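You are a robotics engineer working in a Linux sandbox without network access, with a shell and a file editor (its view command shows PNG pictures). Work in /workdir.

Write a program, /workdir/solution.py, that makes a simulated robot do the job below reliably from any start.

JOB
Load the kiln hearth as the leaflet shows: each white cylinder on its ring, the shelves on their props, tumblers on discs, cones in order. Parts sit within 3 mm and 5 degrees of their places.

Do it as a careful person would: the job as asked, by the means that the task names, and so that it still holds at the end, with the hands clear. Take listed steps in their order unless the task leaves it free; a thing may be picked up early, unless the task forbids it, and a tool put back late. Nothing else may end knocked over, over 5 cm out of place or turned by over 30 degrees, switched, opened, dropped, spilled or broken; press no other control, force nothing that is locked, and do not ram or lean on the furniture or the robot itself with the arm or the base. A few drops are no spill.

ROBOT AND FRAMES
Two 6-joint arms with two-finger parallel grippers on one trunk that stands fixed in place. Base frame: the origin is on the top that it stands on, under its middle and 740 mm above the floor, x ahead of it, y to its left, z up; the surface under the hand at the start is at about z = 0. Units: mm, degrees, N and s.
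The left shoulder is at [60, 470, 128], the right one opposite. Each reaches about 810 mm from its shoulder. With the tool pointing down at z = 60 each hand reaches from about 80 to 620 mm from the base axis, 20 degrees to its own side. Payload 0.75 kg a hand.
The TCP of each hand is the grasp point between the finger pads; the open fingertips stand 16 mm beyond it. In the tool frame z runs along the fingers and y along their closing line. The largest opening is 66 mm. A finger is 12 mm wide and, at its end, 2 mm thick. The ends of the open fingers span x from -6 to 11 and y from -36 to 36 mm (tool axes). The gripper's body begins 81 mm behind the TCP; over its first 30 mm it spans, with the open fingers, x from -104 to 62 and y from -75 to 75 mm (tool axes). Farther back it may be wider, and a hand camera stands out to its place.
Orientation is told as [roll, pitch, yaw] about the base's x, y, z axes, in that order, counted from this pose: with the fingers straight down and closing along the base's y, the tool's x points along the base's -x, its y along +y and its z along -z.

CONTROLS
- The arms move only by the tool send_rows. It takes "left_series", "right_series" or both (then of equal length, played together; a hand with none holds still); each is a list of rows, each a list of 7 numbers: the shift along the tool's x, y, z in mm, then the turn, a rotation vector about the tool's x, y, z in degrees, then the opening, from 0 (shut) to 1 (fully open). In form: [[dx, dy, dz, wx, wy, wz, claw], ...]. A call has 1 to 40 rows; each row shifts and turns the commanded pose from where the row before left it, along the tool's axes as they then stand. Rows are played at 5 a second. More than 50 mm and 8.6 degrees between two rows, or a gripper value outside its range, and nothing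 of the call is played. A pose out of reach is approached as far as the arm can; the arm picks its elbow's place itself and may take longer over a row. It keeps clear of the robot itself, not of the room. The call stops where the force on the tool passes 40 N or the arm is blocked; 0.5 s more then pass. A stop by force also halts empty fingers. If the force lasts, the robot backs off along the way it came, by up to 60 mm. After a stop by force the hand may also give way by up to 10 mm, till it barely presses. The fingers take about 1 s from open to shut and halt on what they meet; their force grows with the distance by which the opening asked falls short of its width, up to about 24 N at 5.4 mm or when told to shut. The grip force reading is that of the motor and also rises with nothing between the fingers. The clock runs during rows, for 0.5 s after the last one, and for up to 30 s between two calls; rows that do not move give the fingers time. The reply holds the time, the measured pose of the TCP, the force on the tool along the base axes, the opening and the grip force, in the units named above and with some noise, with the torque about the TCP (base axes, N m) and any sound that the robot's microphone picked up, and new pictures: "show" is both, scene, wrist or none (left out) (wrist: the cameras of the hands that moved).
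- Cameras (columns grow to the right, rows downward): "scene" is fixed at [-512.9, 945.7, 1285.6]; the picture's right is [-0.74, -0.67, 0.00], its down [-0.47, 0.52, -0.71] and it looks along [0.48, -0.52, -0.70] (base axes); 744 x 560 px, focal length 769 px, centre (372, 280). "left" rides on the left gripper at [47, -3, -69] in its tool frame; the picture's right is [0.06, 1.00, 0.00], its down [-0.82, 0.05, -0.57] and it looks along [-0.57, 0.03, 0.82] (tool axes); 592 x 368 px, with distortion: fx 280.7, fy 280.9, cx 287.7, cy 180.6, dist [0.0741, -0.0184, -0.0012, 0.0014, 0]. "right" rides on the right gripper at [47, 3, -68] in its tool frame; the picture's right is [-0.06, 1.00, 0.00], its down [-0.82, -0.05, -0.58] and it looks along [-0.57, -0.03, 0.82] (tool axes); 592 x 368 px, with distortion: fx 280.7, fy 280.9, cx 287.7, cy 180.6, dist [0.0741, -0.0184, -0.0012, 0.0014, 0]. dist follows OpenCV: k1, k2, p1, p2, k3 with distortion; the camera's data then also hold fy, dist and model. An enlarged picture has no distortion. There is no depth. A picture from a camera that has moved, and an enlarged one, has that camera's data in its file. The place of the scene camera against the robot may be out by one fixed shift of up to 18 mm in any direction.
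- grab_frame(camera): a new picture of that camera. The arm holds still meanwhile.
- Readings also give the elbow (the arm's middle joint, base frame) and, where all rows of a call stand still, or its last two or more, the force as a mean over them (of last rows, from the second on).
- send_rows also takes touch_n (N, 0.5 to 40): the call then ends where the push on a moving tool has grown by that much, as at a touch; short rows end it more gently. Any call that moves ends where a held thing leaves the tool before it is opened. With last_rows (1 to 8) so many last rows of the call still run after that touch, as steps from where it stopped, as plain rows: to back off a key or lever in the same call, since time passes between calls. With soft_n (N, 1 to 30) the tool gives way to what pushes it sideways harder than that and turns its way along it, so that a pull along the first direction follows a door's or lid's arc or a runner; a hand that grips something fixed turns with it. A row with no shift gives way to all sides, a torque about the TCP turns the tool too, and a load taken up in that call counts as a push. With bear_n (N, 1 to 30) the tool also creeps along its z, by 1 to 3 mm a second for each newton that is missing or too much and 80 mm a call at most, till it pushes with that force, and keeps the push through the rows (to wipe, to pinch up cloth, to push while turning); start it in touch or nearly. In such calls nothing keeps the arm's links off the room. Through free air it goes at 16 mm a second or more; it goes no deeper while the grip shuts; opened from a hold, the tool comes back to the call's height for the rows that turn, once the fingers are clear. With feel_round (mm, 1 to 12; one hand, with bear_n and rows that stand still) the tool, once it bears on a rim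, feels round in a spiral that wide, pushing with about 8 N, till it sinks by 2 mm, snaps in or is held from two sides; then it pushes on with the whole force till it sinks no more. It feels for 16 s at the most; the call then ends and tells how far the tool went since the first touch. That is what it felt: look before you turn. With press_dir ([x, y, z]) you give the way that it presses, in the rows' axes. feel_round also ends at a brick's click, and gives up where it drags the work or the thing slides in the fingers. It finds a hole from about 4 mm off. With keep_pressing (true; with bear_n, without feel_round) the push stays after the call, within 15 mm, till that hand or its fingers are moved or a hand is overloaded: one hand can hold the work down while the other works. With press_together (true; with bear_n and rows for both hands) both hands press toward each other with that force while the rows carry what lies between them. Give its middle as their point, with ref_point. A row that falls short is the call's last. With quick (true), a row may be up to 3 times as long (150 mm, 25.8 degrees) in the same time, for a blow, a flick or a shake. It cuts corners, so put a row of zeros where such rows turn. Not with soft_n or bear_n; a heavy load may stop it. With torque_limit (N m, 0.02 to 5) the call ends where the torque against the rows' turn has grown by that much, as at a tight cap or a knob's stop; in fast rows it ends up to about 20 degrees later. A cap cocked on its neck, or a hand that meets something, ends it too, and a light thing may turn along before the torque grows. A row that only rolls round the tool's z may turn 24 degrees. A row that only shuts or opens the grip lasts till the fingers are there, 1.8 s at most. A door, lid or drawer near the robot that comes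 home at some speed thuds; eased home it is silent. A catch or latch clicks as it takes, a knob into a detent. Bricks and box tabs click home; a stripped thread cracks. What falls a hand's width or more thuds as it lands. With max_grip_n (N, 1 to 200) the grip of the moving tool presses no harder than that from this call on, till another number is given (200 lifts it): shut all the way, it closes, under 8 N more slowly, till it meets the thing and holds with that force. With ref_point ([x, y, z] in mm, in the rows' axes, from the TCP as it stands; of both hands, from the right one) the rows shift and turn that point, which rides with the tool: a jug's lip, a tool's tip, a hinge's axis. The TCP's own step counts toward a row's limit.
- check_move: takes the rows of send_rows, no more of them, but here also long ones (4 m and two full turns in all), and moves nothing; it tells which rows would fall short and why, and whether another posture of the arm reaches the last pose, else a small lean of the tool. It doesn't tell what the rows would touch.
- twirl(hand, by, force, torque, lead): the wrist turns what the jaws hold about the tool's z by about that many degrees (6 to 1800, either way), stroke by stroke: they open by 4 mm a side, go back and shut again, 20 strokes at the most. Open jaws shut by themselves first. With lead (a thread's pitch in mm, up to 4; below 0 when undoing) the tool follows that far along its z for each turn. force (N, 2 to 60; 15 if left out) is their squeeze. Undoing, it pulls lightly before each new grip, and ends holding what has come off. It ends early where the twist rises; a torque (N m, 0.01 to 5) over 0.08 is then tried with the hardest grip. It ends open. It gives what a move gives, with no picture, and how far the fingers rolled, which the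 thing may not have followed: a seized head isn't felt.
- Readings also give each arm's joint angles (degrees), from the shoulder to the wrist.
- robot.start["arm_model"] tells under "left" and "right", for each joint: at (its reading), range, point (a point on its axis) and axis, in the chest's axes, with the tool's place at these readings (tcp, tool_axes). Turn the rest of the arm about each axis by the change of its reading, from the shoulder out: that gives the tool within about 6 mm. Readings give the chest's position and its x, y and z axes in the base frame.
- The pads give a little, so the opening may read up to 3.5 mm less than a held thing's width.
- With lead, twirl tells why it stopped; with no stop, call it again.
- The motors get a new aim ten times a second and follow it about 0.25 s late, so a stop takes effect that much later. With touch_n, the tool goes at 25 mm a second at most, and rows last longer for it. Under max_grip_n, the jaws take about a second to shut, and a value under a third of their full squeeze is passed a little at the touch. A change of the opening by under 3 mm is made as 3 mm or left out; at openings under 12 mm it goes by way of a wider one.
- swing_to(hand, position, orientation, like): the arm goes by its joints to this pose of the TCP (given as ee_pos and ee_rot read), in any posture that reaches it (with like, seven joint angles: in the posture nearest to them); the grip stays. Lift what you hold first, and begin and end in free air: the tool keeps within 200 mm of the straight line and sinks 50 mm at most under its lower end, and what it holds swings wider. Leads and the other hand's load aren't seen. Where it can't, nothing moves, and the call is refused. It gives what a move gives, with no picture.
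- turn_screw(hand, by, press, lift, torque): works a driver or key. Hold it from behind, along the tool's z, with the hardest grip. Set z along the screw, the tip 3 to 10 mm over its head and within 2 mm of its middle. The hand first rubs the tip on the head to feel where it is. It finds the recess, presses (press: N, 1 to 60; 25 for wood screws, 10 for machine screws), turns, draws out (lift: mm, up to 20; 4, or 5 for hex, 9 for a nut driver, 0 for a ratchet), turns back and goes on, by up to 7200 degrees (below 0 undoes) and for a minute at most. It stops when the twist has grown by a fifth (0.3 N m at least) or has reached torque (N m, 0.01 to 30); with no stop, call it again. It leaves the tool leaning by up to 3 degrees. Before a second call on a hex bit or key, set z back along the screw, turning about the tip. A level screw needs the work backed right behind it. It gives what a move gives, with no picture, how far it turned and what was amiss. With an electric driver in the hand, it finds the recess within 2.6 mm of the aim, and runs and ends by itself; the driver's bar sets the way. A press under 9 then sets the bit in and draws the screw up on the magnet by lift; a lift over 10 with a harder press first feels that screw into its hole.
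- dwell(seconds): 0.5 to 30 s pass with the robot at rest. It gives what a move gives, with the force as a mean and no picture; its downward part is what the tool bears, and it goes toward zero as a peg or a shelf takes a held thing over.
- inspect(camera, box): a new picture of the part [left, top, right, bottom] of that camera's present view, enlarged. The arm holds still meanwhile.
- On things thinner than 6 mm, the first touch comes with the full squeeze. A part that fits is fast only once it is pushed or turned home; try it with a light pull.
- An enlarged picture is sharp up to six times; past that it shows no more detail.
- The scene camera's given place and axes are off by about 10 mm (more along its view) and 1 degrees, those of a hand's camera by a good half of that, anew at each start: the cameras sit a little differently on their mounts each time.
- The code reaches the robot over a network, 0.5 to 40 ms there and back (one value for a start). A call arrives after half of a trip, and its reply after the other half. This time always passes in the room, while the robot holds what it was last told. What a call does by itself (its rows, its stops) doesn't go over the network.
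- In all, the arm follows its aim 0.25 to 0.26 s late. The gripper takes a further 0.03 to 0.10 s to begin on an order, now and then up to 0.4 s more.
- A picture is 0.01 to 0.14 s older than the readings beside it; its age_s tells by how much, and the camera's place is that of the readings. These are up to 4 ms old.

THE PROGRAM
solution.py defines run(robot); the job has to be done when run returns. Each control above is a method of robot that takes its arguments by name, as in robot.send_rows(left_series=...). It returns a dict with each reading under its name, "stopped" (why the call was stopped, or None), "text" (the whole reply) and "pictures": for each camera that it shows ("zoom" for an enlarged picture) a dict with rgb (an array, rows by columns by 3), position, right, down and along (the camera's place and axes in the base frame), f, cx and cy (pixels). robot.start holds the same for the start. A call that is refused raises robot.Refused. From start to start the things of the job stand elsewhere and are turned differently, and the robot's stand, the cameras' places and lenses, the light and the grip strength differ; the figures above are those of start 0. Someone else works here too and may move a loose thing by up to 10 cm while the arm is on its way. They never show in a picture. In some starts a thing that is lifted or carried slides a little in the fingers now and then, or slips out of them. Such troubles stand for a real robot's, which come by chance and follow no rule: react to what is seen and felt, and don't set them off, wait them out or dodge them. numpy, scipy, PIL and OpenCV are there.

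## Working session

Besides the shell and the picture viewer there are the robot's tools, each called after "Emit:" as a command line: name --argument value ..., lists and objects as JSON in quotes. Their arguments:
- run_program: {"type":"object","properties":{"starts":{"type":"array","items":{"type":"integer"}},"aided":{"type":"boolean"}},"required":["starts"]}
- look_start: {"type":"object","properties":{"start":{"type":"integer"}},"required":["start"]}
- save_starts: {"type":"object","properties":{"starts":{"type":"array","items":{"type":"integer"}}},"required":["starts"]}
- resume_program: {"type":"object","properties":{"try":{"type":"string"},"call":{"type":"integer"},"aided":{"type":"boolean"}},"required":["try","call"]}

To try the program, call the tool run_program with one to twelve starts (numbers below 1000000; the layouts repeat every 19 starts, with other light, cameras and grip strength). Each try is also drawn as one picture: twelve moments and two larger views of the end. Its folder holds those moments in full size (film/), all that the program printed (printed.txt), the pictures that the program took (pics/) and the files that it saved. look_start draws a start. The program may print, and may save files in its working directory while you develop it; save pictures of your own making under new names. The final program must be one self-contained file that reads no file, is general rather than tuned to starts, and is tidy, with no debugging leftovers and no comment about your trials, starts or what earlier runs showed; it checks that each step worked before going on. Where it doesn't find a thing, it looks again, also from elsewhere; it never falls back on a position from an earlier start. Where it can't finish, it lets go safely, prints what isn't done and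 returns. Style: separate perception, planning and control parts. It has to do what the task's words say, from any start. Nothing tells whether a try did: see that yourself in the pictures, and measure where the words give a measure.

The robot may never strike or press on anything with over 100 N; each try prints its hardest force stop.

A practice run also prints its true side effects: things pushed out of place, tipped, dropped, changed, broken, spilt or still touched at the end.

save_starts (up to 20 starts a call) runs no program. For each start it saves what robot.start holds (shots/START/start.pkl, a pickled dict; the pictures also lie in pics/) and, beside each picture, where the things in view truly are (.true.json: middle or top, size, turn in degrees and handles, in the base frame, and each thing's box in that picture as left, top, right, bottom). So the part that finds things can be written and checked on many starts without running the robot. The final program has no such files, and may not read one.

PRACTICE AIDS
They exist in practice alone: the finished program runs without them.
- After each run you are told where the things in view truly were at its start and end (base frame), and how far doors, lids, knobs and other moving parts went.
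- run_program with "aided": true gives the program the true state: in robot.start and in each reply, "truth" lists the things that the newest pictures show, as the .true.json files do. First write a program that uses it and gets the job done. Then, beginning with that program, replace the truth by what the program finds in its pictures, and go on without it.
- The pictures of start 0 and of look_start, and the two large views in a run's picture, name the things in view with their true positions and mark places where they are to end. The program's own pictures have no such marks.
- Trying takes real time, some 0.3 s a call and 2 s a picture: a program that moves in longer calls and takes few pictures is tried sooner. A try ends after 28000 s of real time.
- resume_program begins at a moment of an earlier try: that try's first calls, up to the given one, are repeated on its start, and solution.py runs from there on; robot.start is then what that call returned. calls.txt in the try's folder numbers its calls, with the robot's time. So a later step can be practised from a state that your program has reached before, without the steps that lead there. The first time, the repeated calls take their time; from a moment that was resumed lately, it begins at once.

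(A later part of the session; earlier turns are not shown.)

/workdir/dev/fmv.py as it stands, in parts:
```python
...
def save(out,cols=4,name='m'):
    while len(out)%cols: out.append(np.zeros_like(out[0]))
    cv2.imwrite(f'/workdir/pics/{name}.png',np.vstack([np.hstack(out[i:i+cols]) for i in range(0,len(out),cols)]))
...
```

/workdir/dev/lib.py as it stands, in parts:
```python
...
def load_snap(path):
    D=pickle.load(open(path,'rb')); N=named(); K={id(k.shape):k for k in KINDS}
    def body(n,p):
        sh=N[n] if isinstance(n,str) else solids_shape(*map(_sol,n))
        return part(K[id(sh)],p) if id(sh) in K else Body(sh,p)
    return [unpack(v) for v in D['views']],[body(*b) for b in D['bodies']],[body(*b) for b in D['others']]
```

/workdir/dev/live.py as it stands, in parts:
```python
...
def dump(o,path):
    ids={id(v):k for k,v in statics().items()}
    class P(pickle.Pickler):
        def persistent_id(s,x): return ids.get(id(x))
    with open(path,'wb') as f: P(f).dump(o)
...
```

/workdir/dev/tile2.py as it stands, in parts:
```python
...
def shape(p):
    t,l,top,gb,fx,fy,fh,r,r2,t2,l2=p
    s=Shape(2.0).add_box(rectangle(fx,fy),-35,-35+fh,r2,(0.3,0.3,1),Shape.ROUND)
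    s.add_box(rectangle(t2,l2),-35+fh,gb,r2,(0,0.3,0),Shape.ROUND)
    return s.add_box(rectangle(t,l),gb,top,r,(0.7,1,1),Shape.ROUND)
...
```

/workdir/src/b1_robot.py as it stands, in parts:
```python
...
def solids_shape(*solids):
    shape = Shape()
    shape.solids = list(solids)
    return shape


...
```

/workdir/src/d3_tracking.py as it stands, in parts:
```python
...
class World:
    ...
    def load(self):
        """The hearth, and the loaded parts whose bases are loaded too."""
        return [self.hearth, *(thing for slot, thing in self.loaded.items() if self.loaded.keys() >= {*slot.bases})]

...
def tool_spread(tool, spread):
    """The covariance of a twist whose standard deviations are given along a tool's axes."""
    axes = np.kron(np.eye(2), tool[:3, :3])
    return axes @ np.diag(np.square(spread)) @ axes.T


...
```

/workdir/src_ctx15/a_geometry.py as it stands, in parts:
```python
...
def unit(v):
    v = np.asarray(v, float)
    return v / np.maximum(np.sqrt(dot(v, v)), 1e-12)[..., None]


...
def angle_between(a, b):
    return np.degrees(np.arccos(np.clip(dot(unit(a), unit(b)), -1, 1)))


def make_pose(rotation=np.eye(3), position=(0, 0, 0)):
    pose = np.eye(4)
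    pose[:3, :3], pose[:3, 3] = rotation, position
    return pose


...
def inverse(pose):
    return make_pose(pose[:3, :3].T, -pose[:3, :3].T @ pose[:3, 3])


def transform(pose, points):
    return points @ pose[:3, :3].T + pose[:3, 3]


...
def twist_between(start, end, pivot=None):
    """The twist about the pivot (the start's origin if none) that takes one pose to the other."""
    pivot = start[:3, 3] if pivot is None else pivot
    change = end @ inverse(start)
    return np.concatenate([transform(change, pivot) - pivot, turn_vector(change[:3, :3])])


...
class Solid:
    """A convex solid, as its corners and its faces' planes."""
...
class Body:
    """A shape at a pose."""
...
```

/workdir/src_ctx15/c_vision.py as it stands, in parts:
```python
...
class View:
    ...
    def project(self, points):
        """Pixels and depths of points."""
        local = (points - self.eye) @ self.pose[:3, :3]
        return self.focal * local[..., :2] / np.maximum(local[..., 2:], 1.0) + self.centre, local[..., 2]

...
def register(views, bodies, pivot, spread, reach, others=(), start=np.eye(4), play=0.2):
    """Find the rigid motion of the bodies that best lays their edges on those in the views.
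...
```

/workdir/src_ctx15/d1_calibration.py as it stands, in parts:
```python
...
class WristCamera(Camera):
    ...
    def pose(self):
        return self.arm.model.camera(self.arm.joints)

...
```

View /workdir/pics/m.png

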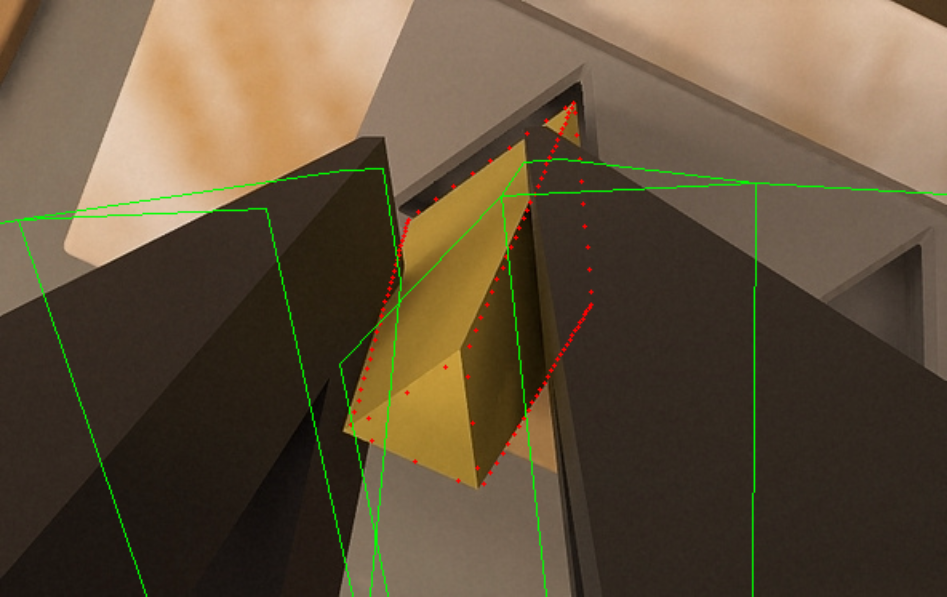

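```bash
cd /workdir/dev; cat > t2.py <<'EOF'
from lib import *
import os
# collect whole-picture hand views with the fingers' poses
fs=sorted(glob.glob('/workdir/runs/051_start322/snap/*_drift.pkl'))
out=[]
for f in fs:
    V,B,O=load_snap(f); v=V[0]
    a,b=v.blockers[:2]; op=np.linalg.norm(a.position-b.position)
    tool=a.pose@make_pose(position=-Y*op/2); m=inverse(tool)@v.pose
    print(os.path.basename(f),round(op,1),round(v.focal),m[:3,3])
EOF
python t2.py | awk 'NR%3==0'
```

```text
0173_drift.pkl 34.0 293 [ 44.7    8.24 -73.77]
0203_drift.pkl 54.9 293 [ 44.7    8.24 -73.77]
0241_drift.pkl 44.8 366 [ 44.7    8.24 -73.77]
0258_drift.pkl 55.9 368 [ 44.7    8.24 -73.77]
0293_drift.pkl 53.6 351 [ 43.38   4.02 -55.22]
0324_drift.pkl 53.6 326 [ 43.38   4.02 -55.22]
0357_drift.pkl 25.5 301 [ 43.38   4.02 -55.22]
0379_drift.pkl 35.5 309 [ 43.38   4.02 -55.22]
0427_drift.pkl 25.8 293 [ 43.38   4.02 -55.22]
0444_drift.pkl 25.6 304 [ 43.38   4.02 -55.22]
0487_drift.pkl 57.6 293 [ 43.38   4.02 -55.22]
0519_drift.pkl 57.6 357 [ 43.38   4.02 -55.22]
0535_drift.pkl 65.9 360 [ 43.38   4.02 -55.22]
0584_drift.pkl 50.4 293 [ 44.7    8.24 -73.77]
0619_drift.pkl 50.2 314 [ 44.7    8.24 -73.77]
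0659_drift.pkl 40.9 404 [ 44.7    8.24 -73.77]
0679_drift.pkl 51.9 395 [ 44.7    8.24 -73.77]
0716_drift.pkl 40.7 316 [ 44.7    8.24 -73.77]
0751_drift.pkl 29.4 293 [ 44.7    8.24 -73.77]
0790_drift.pkl 6.5 405 [ 44.7    8.24 -73.77]
0809_drift.pkl 17.5 402 [ 44.7    8.24 -73.77]
0850_drift.pkl 7.6 358 [ 44.7    8.24 -73.77]
0892_drift.pkl 9.3 336 [ 44.7    8.24 -73.77]
0913_drift.pkl 9.3 293 [ 44.7    8.24 -73.77]
0942_drift.pkl 9.3 293 [ 44.7    8.24 -73.77]
0962_drift.pkl 20.3 312 [ 44.7    8.24 -73.77]
```

View /workdir/start0/pics/000_left.png

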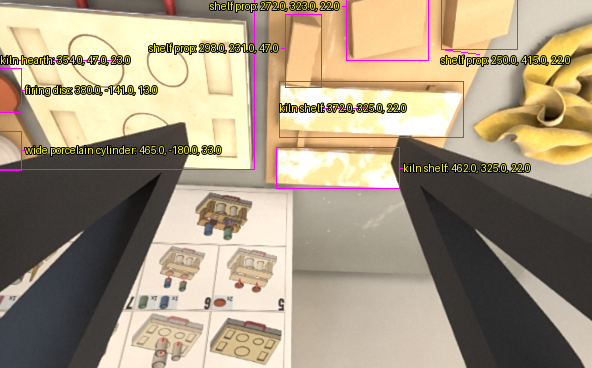

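```bash
cd /workdir; sed -n 89,174p src/d1_calibration.py; sed -n 1,120p src/b2_things.py
```

```text
def find_hearth(view, others=()):
    """Look all over the middle of the table; returns the hearth's pose as the view has it, and its support."""
    centre, step = np.array([340.0, 0, 0]), 8.0
    poses = np.array([flat_pose(*centre, yaw) for yaw in np.arange(-40, 41, 4)])
    offsets = level_grid((0, 0), 220, 300, step)
    ratings = rate_poses(view, HEARTH.thinned(260), poses, offsets, step)
    found = [(np.eye(4), 0.0)]
    for row, column in best_ratings(ratings, offsets, 6, 14):
        pose = shifted(poses[row], offsets[column])
        fit = register([view], [Body(HEARTH, pose)], pose[:3, 3], (20, 20, 15, 2, 2, 4), 9, others)
        found.append((fit.shift @ pose, fit.support * min(1.0, fit.evidence / 200)))
    return max(found, key=lambda entry: entry[1])


@dataclass
class Sighting:
    """Where a camera was in the hearth's frame, and the whitening of that measure's error about the hearth."""
    camera: np.ndarray
    whitening: np.ndarray
    joints: np.ndarray = None


def sight_hearth(view, hearth, others=()):
    """Measure the camera against the hearth; the view's own pose may be off by several degrees."""
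    sweep = itertools.product(np.arange(-8, 8.1), np.arange(-8, 8.1), (-6, -3, 0, 3, 6))
    shifts = np.array([motion(np.concatenate([[0, 0, 0], view.pose[:3, :3] @ v]), view.eye) for v in sweep])
    step = np.linalg.norm(view.eye - hearth.position) * np.radians(0.9)
    ratings = rate_poses(view, hearth.shape.thinned(300), shifts @ hearth.pose, np.zeros((1, 3)), step)[:, 0]

    def best_from(starts, reach):
        return max((register([view], [hearth], hearth.position, (40, 40, 40, 5, 5, 5), reach, others, start)
                    for start in starts), key=lambda f: f.evidence)

    fit = best_from(shifts[np.argsort(-ratings)[:4]], 1.6 * step)
    if fit.evidence > 100:   # a slightly wrong tilt can fit nearly as well as the right one
        covariance = np.linalg.inv(fit.information)
        tilts = [sign * covariance[axis] / covariance[axis, axis] ** 0.5 for axis in (3, 4) for sign in (12, -12)]
        fit = best_from([fit.shift, *(motion(tilt, hearth.position) @ fit.shift for tilt in tilts)], 0.1 * step)
    if fit.support < 0.55 or fit.evidence < 200:
        return None
    covariance = np.linalg.inv(fit.information) + np.diag([0.15] * 3 + [0.05] * 3) ** 2
    return Sighting(inverse(fit.shift @ hearth.pose) @ view.pose, np.linalg.cholesky(np.linalg.inv(covariance)).T)


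def calibrate(models, sightings, hearth_pose):
    """The arm models and the hearth's level pose that explain each arm's sightings best."""
    level = np.array([*hearth_pose[:2, 3], yaw_of(hearth_pose)])
    spread = np.concatenate([ArmModel.SPREAD] * len(models) + [[60, 60, 6]])

    def unpack(values):
        errors = np.split(values[:-3] * spread[:-3], len(models))
        x, y, yaw = level + values[-3:] * spread[-3:]
        return [ArmModel(m.side, m.given_mount, e) for m, e in zip(models, errors)], flat_pose(x, y, 0, yaw)

    def misses(values):
        trial_models, hearth = unpack(values)
        rows = []
        for model, seen in zip(trial_models, sightings):
            cameras = model.camera(np.reshape([s.joints for s in seen], (-1, 6)))
            rows += [s.whitening @ twist_between(camera, hearth @ s.camera, hearth[:3, 3])
                     for camera, s in zip(cameras, seen)]
        return np.array(rows)

    values = np.concatenate([m.errors for m in models] + [np.zeros(3)]) / spread
    trust = np.ones((sum(map(len, sightings)), 1))
    for power in (0.5, 0.5, 0.5, 1, 1):
        now = misses(values)
        jacobian = np.array([((misses(values + 1e-3 * axis) - now) * 1e3 * trust).ravel()
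                             for axis in np.eye(len(values))]).T
        step = np.linalg.solve(jacobian.T @ jacobian + np.eye(len(values)),
                               -jacobian.T @ (now * trust).ravel() - values)
        values = values + step
        trust = (1 + (misses(values) ** 2).mean(1, keepdims=True) / 4) ** -power
    return unpack(values)


def place_scene_camera(camera, sighting, hearth):
    """The scene camera's pose, from its sighting of the hearth and from where it is said to be."""
    seen = hearth.pose @ sighting.camera

    def misses(twist):
        pose = motion(twist, camera.given[:3, 3]) @ camera.given
        return np.concatenate([sighting.whitening @ twist_between(pose, seen, hearth.position),
                               twist / [15, 15, 15, 1.2, 1.2, 1.2]])

    return motion(least_squares(misses, np.zeros(6), diff_step=1e-4).x, camera.given[:3, 3]) @ camera.given


# ======================================================================================================
# Models: the things of the job, and the leaflet's plan
# ======================================================================================================

TABLE_SIZE = np.array([800, 1400])
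HEARTH_TOP, POCKET_DEPTH = 46.0, 5.0
RINGS = {"wide": (31, 43, 0), "narrow": (21, -43, 40), "medium": (26, -43, -34)}
POCKETS = [(x, y) for x in (43, -43) for y in (94, -94)]
BOARD_SIZE, BOARD_TOP, SLAT_TOP = (290, 260), 9.0, 17.0
SOCKETS, SOCKET_DEPTH, SOCKET_PLAY = (34, 0, -34), 9.0, 0.6
CONE_RADII = (10.4, 3.95)
TOLERANCE = np.array([3.0, 5.0])   # mm and degrees


def hearth_shape():
    """The hearth; its x points to the rear, its origin lies on the table under the plate's middle."""
    shape = Shape(3.0).add_box(rectangle(176, 250), 26, HEARTH_TOP, 0, (0, 1, 1))
    for radius, x, y in RINGS.values():
        shape.add_ring(radius, 1.8, x, y, HEARTH_TOP)
    for x, y in POCKETS:
        shape.add_recess(rectangle(58.5, 30.4, x, y), HEARTH_TOP, 0.5)
    shape.solids += [block((-90, -127, 0), (90, 127, 26)), block((-120, -50, 5), (-90, 50, 22))]
    return shape


def plaque_shape():
    shape = Shape(2.0).add_box(rectangle(29.7, 99.7), -7, 7)
    for y in SOCKETS:
        shape.add_recess(polygon(12.0, 3, 0, y), 6, 1.0)   # the lower edge of its bevel
    return shape


def tile_shape():
    shape = Shape(2.0).add_box(rectangle(33.8, 35.9), -35, -28.2, 1.2, (0.3, 0.3, 1), Shape.ROUND)
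    shape.add_box(rectangle(7.1, 35.9), -28.2, -11, 1.2, (0, 0.3, 0), Shape.ROUND)
    return shape.add_box(rectangle(7.2, 35.9), -11, 19, 1.2, (0.7, 1, 1), Shape.ROUND)


def shelf_shape():
    shape = Shape(4.0).add_box(rectangle(58, 226), -5, 5, (1, 0, 1))
    shape.samples[np.abs(shape.samples[:, 3]) > 0.5, 16] *= 3   # the short edges alone fix it lengthwise
    return shape


def cone_shape():
    base, top = (at_height(polygon(radius, 3), z) for radius, z in zip(CONE_RADII, (-30, 30)))
    return Shape(2.0).add_prism(base, top, 0, (0.7, 1, 2.5))


def board_shape(with_rack):
    shape = Shape(5.0).add_box(rectangle(*BOARD_SIZE), 0, BOARD_TOP, 0, (0.3, 0, 1))
    if with_rack:
        shape.add_box(rectangle(34, 124, -116, -60), BOARD_TOP, 17, 0, (0.3, 0, 1))
    else:
        for y in (80, -80):
            shape.add_box(rectangle(160, 12, 58, y), BOARD_TOP, SLAT_TOP, 0, (0, 0, 0.3))
    return shape


def leaflet_shape():
    """The leaflet on its stand; the origin is the middle of its lower edge."""
    side = np.array([[0, 0, 0], [188, 0, 0], [166, 0, 252]], float)
    shape = solids_shape(Solid(np.vstack([side + Y * 210, side - Y * 210])))
    corners = [side[0] + Y * 210, side[0] - Y * 210, side[2] - Y * 210, side[2] + Y * 210]
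    face = unit(cross(corners[1] - corners[0], corners[2] - corners[1]))
    for start, end in zip(corners, corners[1:] + corners[:1]):
        tangent = unit(end - start)
        shape.add_edge(along(start, end, 6.0), tangent, face, face, bright=cross(face, tangent))
    return shape


HEARTH = hearth_shape()
BOARDS = {1: board_shape(False), -1: board_shape(True)}
LEAFLET = leaflet_shape()
TABLETOP = Shape(8.0).add_box(rectangle(*TABLE_SIZE), -30, 0, 0, (0, 0, 1))
WALLS = solids_shape(block((400, -900, 0), (600, 900, 1200)), block((-600, -900, 0), (600, -700, 1200)))
GROUND = Body(solids_shape(block((-2000, -2000, -100), (2000, 2000, 0))), np.eye(4))


@dataclass(eq=False)
class Kind:
    """A kind of part, in the frame in which it is loaded: z up, x to the hearth's rear."""
    name: str
    shape: Shape
    tint: tuple            # log(red / green) and log(blue / green), less those of the grey table
    turns: int             # it looks the same after 1 / turns of a turn about its z; 0 for a round part
    rests: tuple           # the directions that can point down when it lies on a level, the usual one first
    leans: tuple           # some that are likely to when it leans on something
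    flips: bool = False    # it looks the same upside down
    mottle: float = 0.0    # how far its tint varies from spot to spot

    @property
    def vivid(self):
        """Whether its colour sets it apart from the table and the boards."""
        return np.linalg.norm(self.tint) > 0.4

    @cached_property
    def symmetries(self):
        count = self.turns or 24
        spins = [make_pose(turn(Z * 360 * i / count)) for i in range(count)]
        return np.array(spins + [spin @ make_pose(turn(X * 180)) for spin in spins if self.flips])

    @cached_property
    def mass_centre(self):
        corners = self.shape.corners
        grid = np.array(list(itertools.product(*np.linspace(corners.min(0), corners.max(0), 24).T)))
        return Z * grid[Body(self.shape, np.eye(4)).distance(grid) < 0.01, 2].mean()

    @cached_property
    def grain(self):
        """How near to its pose a guess has to come for the fit to find it."""
        return 1.3 * self.shape.bounds[1] ** 0.5

    @cached_property
    def tumbles(self):
        """Turns about its centre of mass that, between them, come near to every way in which it can look."""
        rotations, half = Rotation.random(60000, 0).as_matrix(), np.ptp(self.shape.corners, axis=0) / 2
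        tree, covered, poses = KDTree((rotations * half).reshape(-1, 9)), np.zeros(len(rotations), bool), []
```

```bash
cd /workdir; grep -n "class Solid" -A150 src/a_geometry.py
```

```text
126:class Solid:
127-    """A convex solid, as its corners and its faces' planes."""
128-
129-    def __init__(self, corners):
130-        hull = ConvexHull(corners)
131-        self.corners = np.asarray(corners, float)[hull.vertices]
132-        self.planes = np.unique(hull.equations.round(5) + 0.0, axis=0)
133-        self.triangles = np.asarray(corners, float)[hull.simplices]
134-        self.centre = (self.corners.min(0) + self.corners.max(0)) / 2
135-        self.radius = np.linalg.norm(self.corners - self.centre, axis=1).max()
136-
137-    def distance(self, points):
138-        return (points @ self.planes[:, :3].T + self.planes[:, 3]).max(-1)
139-
140-    def blocks(self, points, eye, margin):
141-        """Which points the solid, grown by the margin, hides from the eye."""
142-        rays = eye - points
143-        near = np.linalg.norm(cross(unit(rays), self.centre - points), axis=1) < self.radius + 2 * abs(margin)
144-        hidden = np.zeros(len(points), bool)
145-        if near.any():
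146-            outside = points[near] @ self.planes[:, :3].T + self.planes[:, 3] - margin
147-            rate = rays[near] @ self.planes[:, :3].T
148-            crossing = -outside / np.where(np.abs(rate) < 1e-9, 1e-9, rate)
149-            enter = np.where(rate <= -1e-9, crossing, 0).max(1)
150-            leave = np.where(rate > -1e-9, crossing, 1).min(1)
151-            hidden[near] = np.maximum(enter, 0) < np.minimum(leave, 1)
152-        return hidden
153-
154-    @cached_property
155-    def surface(self):
156-        """Points spread over the surface, closer together on small solids."""
157-        points, spacing = [], max(3.5, self.radius / 6)
158-        for a, b, c in self.triangles:
159-            steps = int(np.ceil(max(map(np.linalg.norm, (b - a, c - a, c - b))) / spacing * 2))
160-            i, j = np.triu_indices(steps + 1)
161-            points.append(a + np.outer(i / steps, b - a) + np.outer(1 - j / steps, c - a))
162-        points = np.vstack(points)
163-        _, first = np.unique(np.floor(points / spacing), axis=0, return_index=True)
164-        return np.vstack([self.corners, points[first]])
165-
166-
167-def block(low, high):
168-    return Solid(np.array(list(itertools.product(*zip(low, high))), float))
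169-
170-
171-class Shape:
172-    """A thing's model: convex solids, and samples of the edges that a camera can see on it.
173-
174-    A sample has a core point, a tangent, the normals of the two faces that meet there, the width by which the
175-    edge is chamfered or rounded, a weight, a mark and, where it is known, the direction towards its brighter side.
176-    """
177-
178-    LEFT, RIGHT, INSIDE, ROUND = 1, -1, 2, 3
179-
180-    def __init__(self, spacing=2.5):
181-        self.spacing = spacing
182-        self.solids = []
183-        self.samples = np.zeros((0, 18))
184-
185-    def add_edge(self, core, tangent, face_a, face_b, radius=0.0, weight=1.0, bright=(0, 0, 0), mark=0):
186-        columns = [np.broadcast_to(v, core.shape) for v in (core, tangent, face_a, face_b, bright)]
187-        columns += [np.full((len(core), 1), float(v)) for v in (radius, weight, mark)]
188-        self.samples = np.vstack([self.samples, np.hstack(columns)])
189-        return self
190-
191-    def add_prism(self, bottom, top, chamfers=0.0, weights=(0.5, 1.0, 1.0), mark=0):
192-        """A solid between two outlines; the chamfers and weights are those of its bottom, side and top edges."""
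193-        self.solids.append(Solid(np.vstack([bottom, top])))
194-        axis = unit(cross(top[1] - top[0], top[2] - top[1]))
195-        walls = unit(cross(np.roll(bottom, -1, 0) - bottom, top - bottom))
196-        for i, wall in enumerate(walls):
197-            j = (i + 1) % len(walls)
198-            edges = ((bottom[i], bottom[j], -axis), (bottom[j], top[j], walls[j]), (top[i], top[j], axis))
199-            for (start, end, face), radius, weight in zip(edges, np.broadcast_to(chamfers, 3), weights):
200-                if weight:
201-                    inward = (wall + face) / (1 + wall @ face)
202-                    core = along(start, end, self.spacing) - radius * inward
203-                    self.add_edge(core, unit(end - start), wall, face, radius, weight, mark=mark)
204-        return self
205-
206-    def add_box(self, outline, low, high, *edges):
207-        return self.add_prism(at_height(outline, low), at_height(outline, high), *edges)
208-
209-    def circle(self, radius, x, y, z):
210-        outward = at_height(polygon(1, int(2 * np.pi * radius / self.spacing)), 0)
211-        return outward * radius + [x, y, z], cross(Z, outward), outward
212-
213-    def add_ring(self, radius, width, x, y, z):
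214-        """A dark ring drawn on a level face."""
215-        for side in (1, -1):
216-            core, tangent, outward = self.circle(radius + side * width / 2, x, y, z)
217-            self.add_edge(core, tangent, Z, Z, bright=side * outward)
218-        return self
219-
220-    def add_recess(self, outline, z, weight):
221-        """The mouth of a recess in a level face."""
222-        corners = at_height(outline, z)
223-        for start, end in zip(corners, np.roll(corners, -1, 0)):
224-            tangent = unit(end - start)
225-            self.add_edge(along(start, end, self.spacing), tangent, Z, Z, 0, weight, cross(tangent, Z))
226-        return self
227-
228-    @cached_property
229-    def corners(self):
230-        return np.vstack([solid.corners for solid in self.solids])
231-
232-    @cached_property
233-    def bounds(self):
234-        """The centre and radius of a ball that holds the shape."""
235-        centre = (self.corners.min(0) + self.corners.max(0)) / 2
236-        return centre, np.linalg.norm(self.corners - centre, axis=1).max()
237-
238-    def thinned(self, count):
239-        """The same shape with at most so many edge samples."""
240-        thin = copy.copy(self)
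241-        thin.samples = self.samples[np.unique(np.linspace(0, len(self.samples) - 1, count).astype(int))]
242-        return thin
243-
244-    def edges_seen_from(self, eye):
245-        """The samples as seen from one or many eyes in the shape's frame; those that face away have no weight.
246-
247-        A chamfer that shows has two edges, which lie by its split on either side of its point.
248-        """
249-        core, tangent, face_a, face_b, bright = (self.samples[:, i:i + 3] for i in range(0, 15, 3))
250-        radius, weight, is_round = self.samples[:, 15:16], self.samples[:, 16], self.samples[:, 17] == self.ROUND
251-        sight, middle = unit(eye[..., None, :] - core), unit(face_a + face_b)
252-        a, b = dot(face_a, sight), dot(face_b, sight)
253-        crease = (a > 0) & (b > 0)
254-        split = radius * (face_a - face_b) / 2 * ((dot(middle, sight) > 0) & ~is_round)[..., None]
255-        bulge = np.where((a > b)[..., None], radius * face_a - split, radius * face_b + split)
256-        if is_round.any():
257-            across = unit(cross(np.broadcast_to(tangent, sight.shape), sight))
258-            outward = across * np.sign(dot(across, middle))[..., None]
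259-            bulge = np.where(is_round[:, None], radius * unit(crease[..., None] * middle + 0.5 * outward), bulge)
260-        sharpness = np.where(is_round, np.minimum(0.5 / (radius[:, 0] + 1e-6), 1), 1.0)
261-        showing = np.where(crease, sharpness, np.clip(np.maximum(a, b) / 0.06, 0, 1))
262-        return core + bulge, tangent, bright, split, weight * showing
263-
264-
265-class Cylinder(Shape):
266-    """An upright cylinder about the origin with chamfers; or, if its wall and floor are given, a rounded cup."""
267-
268-    def __init__(self, radius, height, foot, lip, wall=0.0, floor=0.0):
269-        super().__init__()
270-        self.radius, self.bore, self.top = radius, radius - wall, height / 2
271-        self.solids = [Solid(np.vstack([at_height(polygon(radius, 20), z) for z in (-self.top, self.top)]))]
272-        rim = self.ROUND if wall else 0
273-        core, tangent, outward = self.circle(radius - foot, 0, 0, foot - self.top)
274-        self.add_edge(core, tangent, outward, -Z, foot, 0.7, mark=rim)
275-        core, tangent, outward = self.circle(radius - lip, 0, 0, self.top - lip)
276-        self.add_edge(core, tangent, outward, Z, lip, mark=rim)
```

```bash
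cd /workdir/dev; cat > t2.py <<'EOF'
from lib import *
import os
rng=np.random.default_rng(0)
fs=[]
for r in sorted(glob.glob('/workdir/runs/05[12]_*')):
    f=sorted(glob.glob(r+'/snap/*_drift.pkl')); fs+=[f[i] for i in rng.choice(len(f),7,replace=False)]
D=[]
for f in fs:
    V,B,O=load_snap(f); v=V[0]
    a,b=v.blockers[:2]; op=np.linalg.norm(a.position-b.position)
    tool=a.pose@make_pose(position=-Y*op/2); m=inverse(tool)@v.pose
    D.append(dict(rgb=v.rgb,f=v.focal,c=v.centre,m=m,op=op,name=f))
pickle.dump(D,open('/workdir/data/fingers.pkl','wb'))
D.sort(key=lambda d:d['op'])
ims=[]
for d in D[::7]:
    im=np.clip(255*(d['rgb'][:,:,::-1]/255.)**0.6,0,255).astype(np.uint8).copy()
    cv2.putText(im,f"{d['op']:.0f} {d['m'][:3,3].round()}",(4,16),0,.6,(0,0,255),2); ims.append(cv2.resize(im,(480,300)))
cv2.imwrite('/workdir/pics/m.png',np.vstack([np.hstack(ims[i:i+3]) for i in range(0,12,3)]))
EOF
python t2.py
```

```text
(no output)
```

View /workdir/pics/m.png

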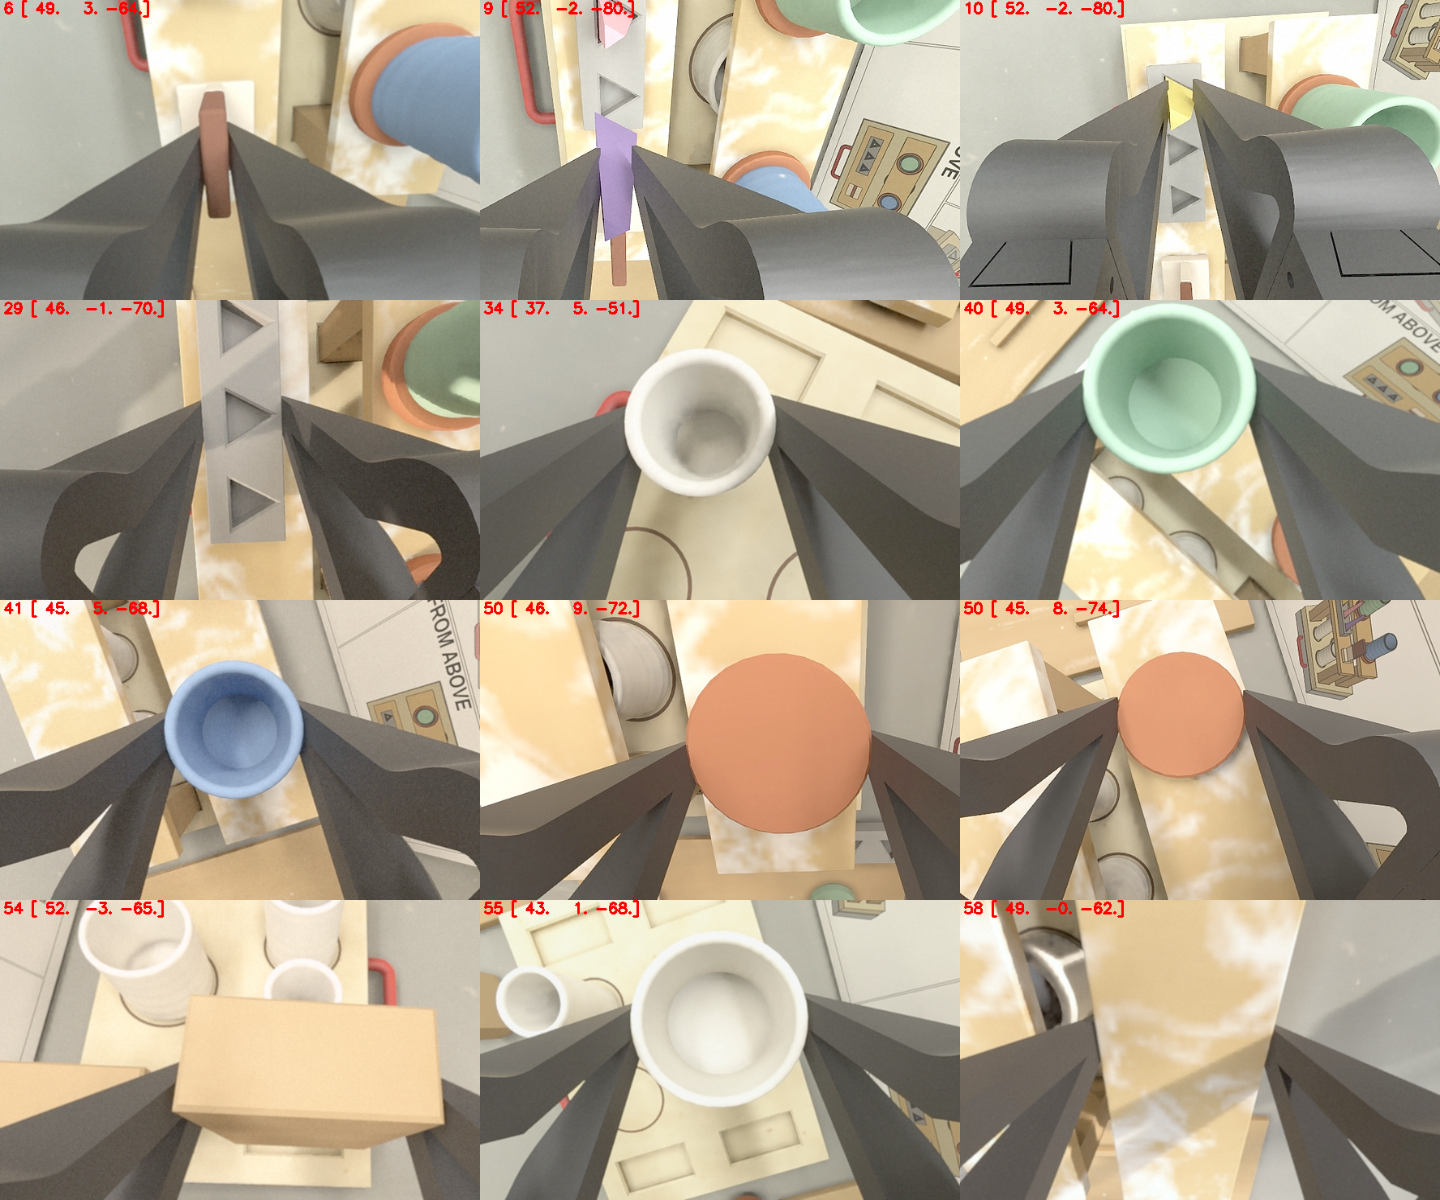

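```bash
cd /workdir/dev; cat > t3.py <<'EOF'
from lib import *
import os
rng=np.random.default_rng(0)
fs=[]
for r in sorted(glob.glob('/workdir/runs/05[12]_*')):
    for pat,n in (('drift',6),('held',8),('sight',5)):
        f=sorted(glob.glob(r+f'/snap/*_{pat}.pkl')); 
        if pat=='held': f=f[-40:]
        fs+=[f[i] for i in rng.choice(len(f),n,replace=False)]
D=[]
for f in fs:
    V,B,O=load_snap(f); v=V[0]
    a,b=v.blockers[:2]
    if len(a.shape.solids)!=2: continue
    op=np.linalg.norm(a.position-b.position)
    tool=a.pose@make_pose(position=-Y*op/2); m=inverse(tool)@v.pose
    k=3; rgb=cv2.resize(v.rgb,None,fx=1/k,fy=1/k,interpolation=cv2.INTER_AREA).astype(float)
    dark=(rgb.max(2)<105)&(np.ptp(rgb,axis=2)<30)
    care=np.ones(dark.shape,np.uint8)
    near=[t for t in B+O if isinstance(t,Part) and np.linalg.norm(t.position-tool[:3,3])<70]
    for t in near:
        u,d=v.project(t.corners); cv2.fillConvexPoly(care,cv2.convexHull((u/k).astype(np.int32)),0)
    n,lab=cv2.connectedComponents(dark.astype(np.uint8)); keep=np.zeros_like(dark)
    for i in set(lab[-1])|set(lab[:,0])|set(lab[:,-1]):
        if i and (lab==i).sum()>150: keep|=lab==i
    D.append(dict(rgb=rgb.astype(np.uint8),dark=keep,care=care>0,f=v.focal/k,c=(v.centre+.5)/k-.5,m=m,op=op,name=f))
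pickle.dump(D,open('/workdir/data/fingers.pkl','wb')); print(len(D))
EOF
python t3.py; cat > t4.py <<'EOF'
from lib import *
D=pickle.load(open('/workdir/data/fingers.pkl','rb'))
ZS=(16,-8,-42)
def sections(p): return [np.column_stack([q.reshape(4,2),[z]*4]) for q,z in zip(p.reshape(3,8),ZS)]
def render(d,p):
    S=sections(p); im=np.zeros(d['dark'].shape,np.uint8); I=inverse(d['m'])
    for s in (1,-1):
        for a,b in zip(S,S[1:]):
            P=transform(I,(np.vstack([a,b])+[0,d['op']/2,0])*[1,s,1]); u=d['f']*P[:,:2]/np.maximum(P[:,2:],3)+d['c']
            cv2.fillConvexPoly(im,cv2.convexHull((np.clip(u,-3000,3000)*16).astype(np.int32)),1,8,4)
    return im>0
for d in D:   # only the middle counts: within 45 mm of the tool's axis
    h,w=d['dark'].shape; u=np.stack(np.meshgrid(np.arange(w),np.arange(h)),-1); r=np.concatenate([(u-d['c'])/d['f'],np.ones((h,w,1))],-1)@d['m'][:3,:3].T
    tip=unit(9*Z-d['m'][:3,3]); d['w']=np.exp(-(angle_between(r,tip)/32)**2)/d['f']**2*1e4
def cost(p):
    c=0
    for d in D:
        im=render(d,p); c+=min((d['w']*(2.0*(d['dark']&~im)+(im&~d['dark']&d['care']))).sum(),1500)
    return c/len(D)
def quad(x0,x1,i,o): return [x0,i,x0,o,x1,i,x1,o]
if __name__=='__main__':
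    p=np.array(quad(-3,6,0,2.5)+quad(-14,17,1,13)+quad(-30,30,3,28),float); best=cost(p); print(best)
    for step in (4,2,2,1,1,.5,.5):
        for rep in range(2):
          for i in range(len(p)):
            for s in (step,-step):
                while True:
                    q=p.copy(); q[i]+=s
                    if i%2 and q[i]<0: break
                    c=cost(q)
                    if c<best-0.01: p,best=q,c
                    else: break
        print(step,best,p.reshape(3,8),flush=True)
    np.save('/workdir/data/fingerp.npy',p)
EOF
time python t4.py
```

```text
228
725.6896310314247
4 458.0768193379405 [[ -3.    0.   -3.    2.5   6.    0.    6.    6.5]
 [ -6.    1.  -14.   13.   13.    1.   13.   13. ]
 [-18.    3.  -94.  116.  -18.    3.   18.   32. ]]
2 443.4753690331338 [[  -3.     0.    -3.     2.5    8.     0.     6.     6.5]
 [  -6.     1.   -14.    13.    15.     1.    13.    13. ]
 [ -18.     3.  -126.   132.   -18.     3.    18.    32. ]]
2 443.4753690331338 [[  -3.     0.    -3.     2.5    8.     0.     6.     6.5]
 [  -6.     1.   -14.    13.    15.     1.    13.    13. ]
 [ -18.     3.  -126.   132.   -18.     3.    18.    32. ]]
1 437.4542056047863 [[  -2.     0.    -3.     2.5    9.     0.     6.     5.5]
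 [  -6.     1.   -14.    13.    15.     0.    13.    12. ]
 [ -18.     3.  -127.   133.   -18.     3.    18.    33. ]]
1 437.43167273946733 [[  -2.     0.    -3.     2.5    9.     0.     6.     5.5]
 [  -6.     1.   -14.    13.    15.     0.    13.    12. ]
 [ -18.     3.  -128.   133.   -18.     3.    18.    33. ]]
0.5 431.39964059813786 [[  -2.     0.    -3.     2.5    9.     0.     6.     5.5]
 [  -7.5    2.   -14.    13.    15.5    2.    13.    12. ]
 [ -18.5    3.  -128.   133.5  -18.     3.    18.    33. ]]
0.5 428.459315815351 [[  -1.5    0.    -3.     2.5    9.     0.     6.     5.5]
 [  -8.5    2.   -14.    13.    15.     2.    13.    12. ]
 [ -18.     3.  -128.5  133.5  -18.     3.    18.    33. ]]
real	0m27.005s
user	0m26.957s
sys	0m0.098s
```

```bash
cd /workdir/dev; cat > t5.py <<'EOF'
import t4
from t4 import *
for d in D:
    h,w=d['dark'].shape; u=np.stack(np.meshgrid(np.arange(w),np.arange(h)),-1); r=np.concatenate([(u-d['c'])/d['f'],np.ones((h,w,1))],-1)@d['m'][:3,:3].T
    # weight: near either fingertip, or in the gap
    e=d['m'][:3,3]; t=np.clip((0-e[0])/np.minimum(r[...,0],-1e-3),0,200); P=e+t[...,None]*r   # hit on the plane x=0
    side=np.abs(P[...,1])-d['op']/2
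    d['w']=((side<22)&(P[...,2]>-45))*1e4/d['f']**2
def full(q):
    # tip: x0,x1,outer; mid: x0,x1,i0,i1,o0,o1; base likewise
    a=[q[0],0,q[0],q[2],q[1],0,q[1],q[2]]
    for x0,x1,i0,i1,o0,o1 in (q[3:9],q[9:15]): a+=[x0,i0,x0,o0,x1,i1,x1,o1]
    return np.array(a)
q=np.array([-4,6,2.5,-10,12,0.5,2,13,13,-20,20,1,8,28,28.]); best=cost(full(q)); print(best)
for step in (3,2,1,1,.5,.5):
    for rep in range(2):
      for i in range(len(q)):
        for s in (step,-step):
            while True:
                r=q.copy(); r[i]+=s
                if r[[2,5,6,11,12]].min()<0: break
                c=cost(full(r))
                if c<best-0.02: q,best=r,c
                else: break
    print(step,round(best,1),q,flush=True)
D.sort(key=lambda d:d['op']); ims=[]
for d in D[::len(D)//20][:20]:
    im=np.clip(255*(d['rgb'][:,:,::-1]/255.)**0.6,0,255).astype(np.uint8); im=cv2.resize(im,(360,228),interpolation=cv2.INTER_CUBIC)
    m=cv2.resize(render(d,full(q)).astype(np.uint8)*255,(360,228))>127
    cv2.drawContours(im,cv2.findContours(m.astype(np.uint8),cv2.RETR_LIST,cv2.CHAIN_APPROX_NONE)[0],-1,(0,0,255),1)
    cv2.putText(im,f"{d['op']:.0f} {d['m'][:3,3].round()}",(4,16),0,.5,(0,0,255),1); ims.append(im)
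cv2.imwrite('/workdir/pics/m.png',np.vstack([np.hstack(ims[i:i+4]) for i in range(0,20,4)]))
EOF
time python t5.py
```

```text
640.5500420682009
3 519.0 [ -4.    9.    2.5  -4.   12.    0.5   2.   13.   13.  -14.   26.    1.    8.   22.   34. ]
2 499.2 [ -2.    9.    0.5  -6.   12.    0.5   2.   13.   15.  -12.   22.    1.    8.   22.   34. ]
1 478.3 [ -1.    9.    0.5  -7.   12.    1.5   3.   13.   14.  -15.   21.    2.    8.   21.   34. ]
1 474.3 [ -1.    9.    0.5  -8.   12.    1.5   4.   13.   14.  -14.   22.    2.    8.   21.   34. ]
0.5 460.5 [ -1.    8.5   1.   -8.5  12.    2.    4.   13.   14.5 -16.   21.    3.    8.   21.   34. ]
0.5 458.5 [ -1.    8.5   1.   -9.   12.    2.    4.   13.   14.5 -16.   21.    3.    8.   21.   34. ]
real	0m16.549s
user	0m16.181s
sys	0m0.154s
```

View /workdir/pics/m.png

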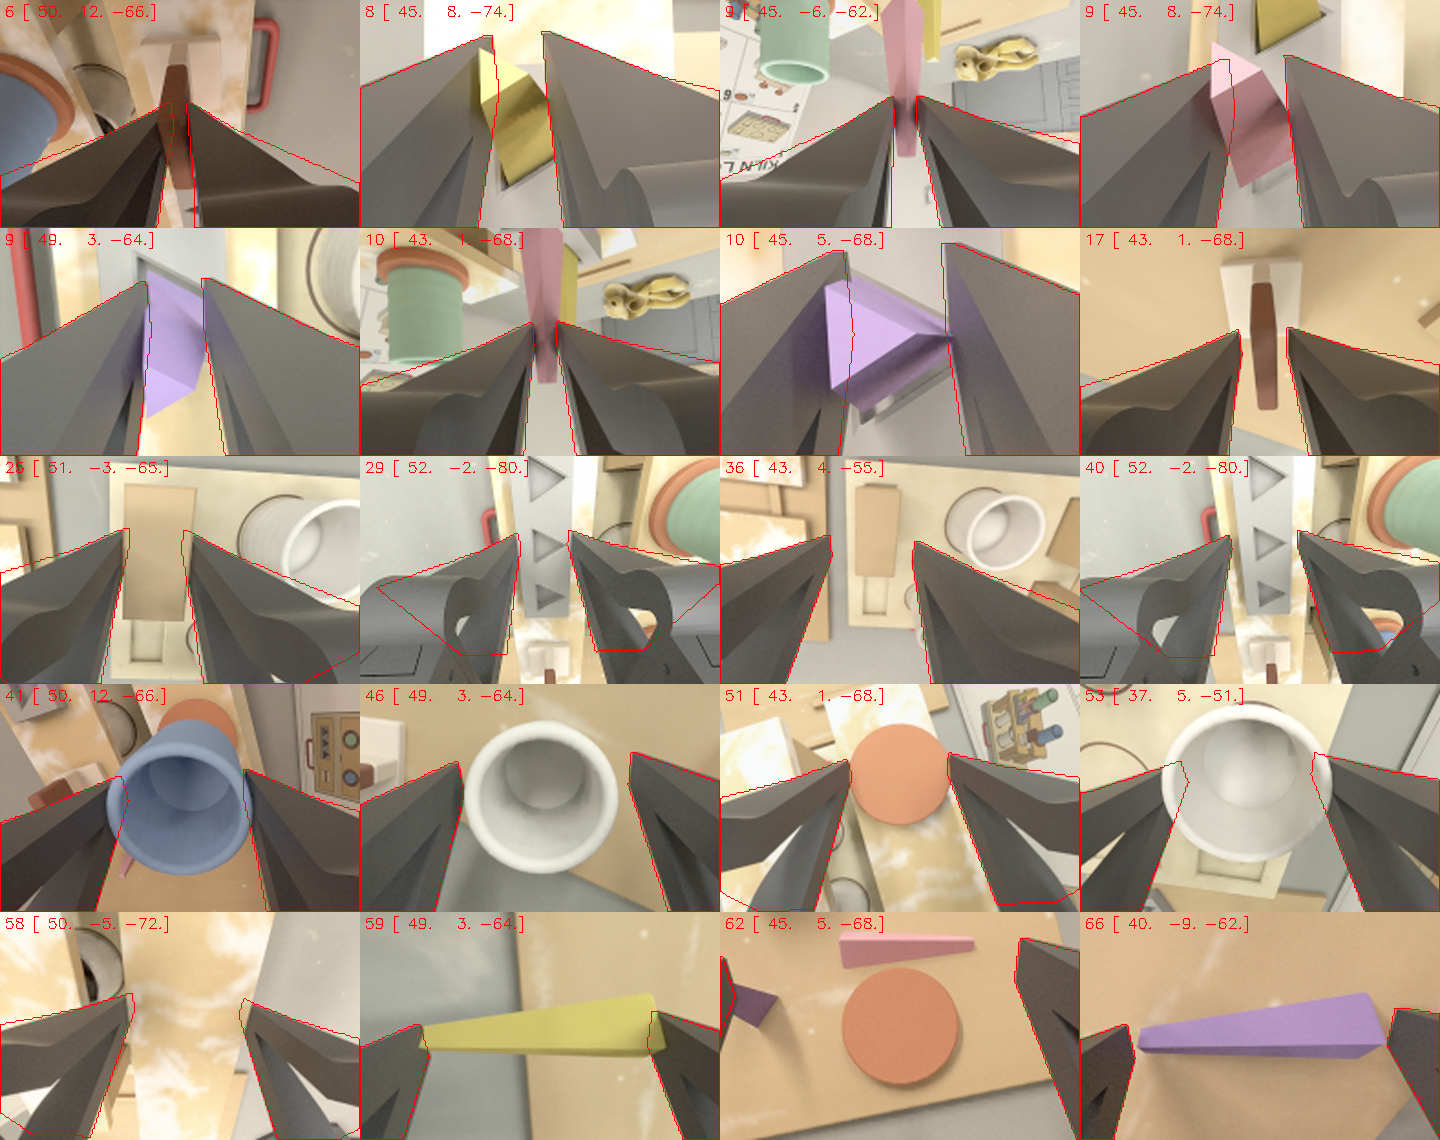

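```bash
cd /workdir/dev; cat > t6.py <<'EOF'
from lib import *
import lib,os,re
def sec(z,x0,x1,i0,i1,o0,o1): return [[x0,i0,z],[x0,o0,z],[x1,i1,z],[x1,o1,z]]
def fing(a,b,c): return solids_shape(Solid(a+b),Solid(b+c))
M={'old':solids_shape(*FINGER.solids[:2]),
   'tight':fing(sec(16,-2,8.5,0,0,2,2),sec(-8,-9,12,2,4,13,14.5),sec(-50,-18,23,3,9,23,39)),
   'hyb':fing(sec(16,-3,6,0,0,2.5,2.5),sec(-8,-14,17,1.5,4.5,13,13),sec(-50,-34,38,2,11,31,31))}
MO={k:solids_shape(*(Solid(s.corners*[1,-1,1]) for s in v.solids)) for k,v in M.items()}
def setm(v,k):
    a,b=v.blockers[:2]; v.blockers[:2]=[Body(M[k],a.pose),Body(MO[k],b.pose)]
    op=np.linalg.norm(a.position-b.position); return a.pose@make_pose(position=-Y*op/2)
if __name__=='__main__':
  R={}
  for r in sorted(glob.glob('/workdir/runs/05[12]_*')):
    for f in sorted(glob.glob(r+'/snap/*_held.pkl'))[::3]:
        V,B,O=load_snap(f); t=B[0]
        if not isinstance(t,Part): continue
        row=[]
        for k in M:
            tool=setm(V[0],k); pv=transform(tool,PADS)
            s=register(V,[t],pv,(0.03,)*6,0.0,O); m=register(V,[t],pv,tool_spread(tool,(3,0.7,3,1.5,6,3)),1.5,O)
            tw=twist_between(np.eye(4),inverse(tool)@m.shift@tool,PADS)
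            row.append([s.support,s.evidence,m.support,m.evidence,*np.abs(tw)])
        R.setdefault('cone' if t.kind in CONES else t.kind.name,[]).append(row)
  for k,v in R.items():
    v=np.array(v); print(k,len(v))
    for i,n in enumerate(M): print('   ',n.ljust(6),np.median(v[:,i],0),'p10',np.percentile(v[:,i,:4],10,axis=0))
EOF
time python t6.py
```

```text
narrow cylinder 26
    old    [ 0.61 43.4   0.63 45.09  0.07  0.03  0.12  0.03  0.08  0.05] p10 [ 0.51 36.29  0.57 39.52]
    tight  [ 0.62 45.92  0.64 47.25  0.06  0.04  0.12  0.02  0.08  0.06] p10 [ 0.52 39.44  0.58 44.08]
    hyb    [ 0.62 45.92  0.64 47.25  0.06  0.04  0.12  0.02  0.08  0.05] p10 [ 0.52 40.02  0.58 44.08]
wide cylinder 23
    old    [ 0.58 71.36  0.65 78.61  0.15  0.06  0.22  0.17  0.39  0.21] p10 [ 0.53 59.84  0.59 70.64]
    tight  [ 0.58 73.21  0.65 79.79  0.13  0.04  0.17  0.17  0.39  0.23] p10 [ 0.54 63.04  0.6  72.37]
    hyb    [ 0.58 73.21  0.65 79.79  0.13  0.04  0.17  0.17  0.39  0.23] p10 [ 0.54 63.04  0.6  72.37]
medium cylinder 16
    old    [ 0.58 57.58  0.61 60.51  0.1   0.03  0.07  0.23  0.09  0.13] p10 [ 0.5  48.97  0.57 54.39]
    tight  [ 0.59 59.91  0.62 62.39  0.08  0.03  0.06  0.25  0.1   0.16] p10 [ 0.51 51.87  0.58 58.34]
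    hyb    [ 0.59 59.91  0.62 62.39  0.08  0.03  0.06  0.25  0.1   0.16] p10 [ 0.51 51.87  0.58 58.34]
prop 97
    old    [ 0.86 58.6   0.87 59.71  0.05  0.02  0.06  0.08  0.08  0.06] p10 [ 0.76 50.65  0.78 53.1 ]
    tight  [ 0.86 58.95  0.87 59.71  0.05  0.02  0.05  0.09  0.08  0.06] p10 [ 0.76 51.57  0.78 53.4 ]
    hyb    [ 0.86 58.95  0.87 59.71  0.05  0.02  0.05  0.09  0.08  0.06] p10 [ 0.76 51.57  0.78 53.4 ]
shelf 43
    old    [ 0.84 47.94  0.85 48.34  0.02  0.02  0.06  0.01  0.04  0.02] p10 [ 0.69 37.96  0.73 39.58]
    tight  [ 0.84 47.94  0.85 48.34  0.02  0.02  0.06  0.01  0.04  0.02] p10 [ 0.69 37.96  0.73 39.58]
    hyb    [ 0.84 47.94  0.85 48.34  0.02  0.02  0.06  0.01  0.04  0.02] p10 [ 0.69 37.96  0.73 39.58]
disc 51
    old    [ 0.89 50.02  0.92 51.96  0.05  0.03  0.06  0.12  0.35  0.18] p10 [ 0.82 46.42  0.85 48.84]
    tight  [ 0.88 52.45  0.91 53.98  0.07  0.03  0.08  0.1   0.45  0.16] p10 [ 0.82 48.92  0.85 50.36]
    hyb    [ 0.88 52.45  0.91 54.29  0.07  0.03  0.07  0.11  0.49  0.17] p10 [ 0.82 48.92  0.85 50.68]
green tumbler 20
    old    [ 0.7  60.33  0.7  62.1   0.03  0.03  0.04  0.02  0.08  0.07] p10 [ 0.59 51.05  0.67 57.41]
    tight  [ 0.69 62.83  0.71 64.83  0.02  0.03  0.06  0.02  0.07  0.08] p10 [ 0.6  54.55  0.67 61.47]
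    hyb    [ 0.69 62.99  0.71 64.83  0.02  0.03  0.06  0.02  0.07  0.08] p10 [ 0.6  54.55  0.67 61.47]
blue tumbler 26
    old    [ 0.7  61.86  0.72 63.11  0.05  0.03  0.09  0.08  0.08  0.05] p10 [ 0.65 51.15  0.67 55.45]
    tight  [ 0.71 64.87  0.73 66.22  0.05  0.03  0.07  0.04  0.06  0.07] p10 [ 0.66 55.92  0.69 58.39]
    hyb    [ 0.71 64.87  0.73 66.22  0.04  0.02  0.07  0.05  0.05  0.07] p10 [ 0.66 55.92  0.69 58.39]
plaque 28
    old    [  0.85 139.62   0.85 141.64   0.04   0.02   0.11   0.09   0.18   0.07] p10 [  0.7  121.13   0.75 128.29]
    tight  [  0.84 153.     0.85 157.42   0.03   0.01   0.09   0.1    0.14   0.08] p10 [  0.71 130.05   0.76 139.3 ]
    hyb    [  0.85 152.36   0.86 156.47   0.04   0.01   0.09   0.09   0.14   0.08] p10 [  0.71 129.7    0.76 139.18]
tile 27
    old    [ 0.65 34.75  0.7  36.51  0.11  0.04  0.24  0.08  0.2   0.12] p10 [0.29 8.56 0.38 9.48]
    tight  [ 0.67 56.69  0.72 61.44  0.12  0.08  0.51  0.09  0.13  0.19] p10 [ 0.57 43.11  0.67 51.69]
    hyb    [ 0.67 55.55  0.73 60.7   0.14  0.09  0.42  0.08  0.24  0.15] p10 [ 0.57 40.16  0.67 49.66]
cone 108
    old    [ 0.84 36.08  0.89 39.35  0.27  0.06  0.43  0.11  0.2   0.2 ] p10 [ 0.7  13.54  0.75 14.93]
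    tight  [ 0.85 41.98  0.89 46.47  0.27  0.06  0.45  0.12  0.2   0.21] p10 [ 0.71 26.62  0.79 29.28]
    hyb    [ 0.83 41.75  0.88 45.99  0.27  0.06  0.47  0.11  0.19  0.2 ] p10 [ 0.69 26.44  0.77 28.99]
real	0m30.095s
user	0m29.522s
sys	0m0.345s
```

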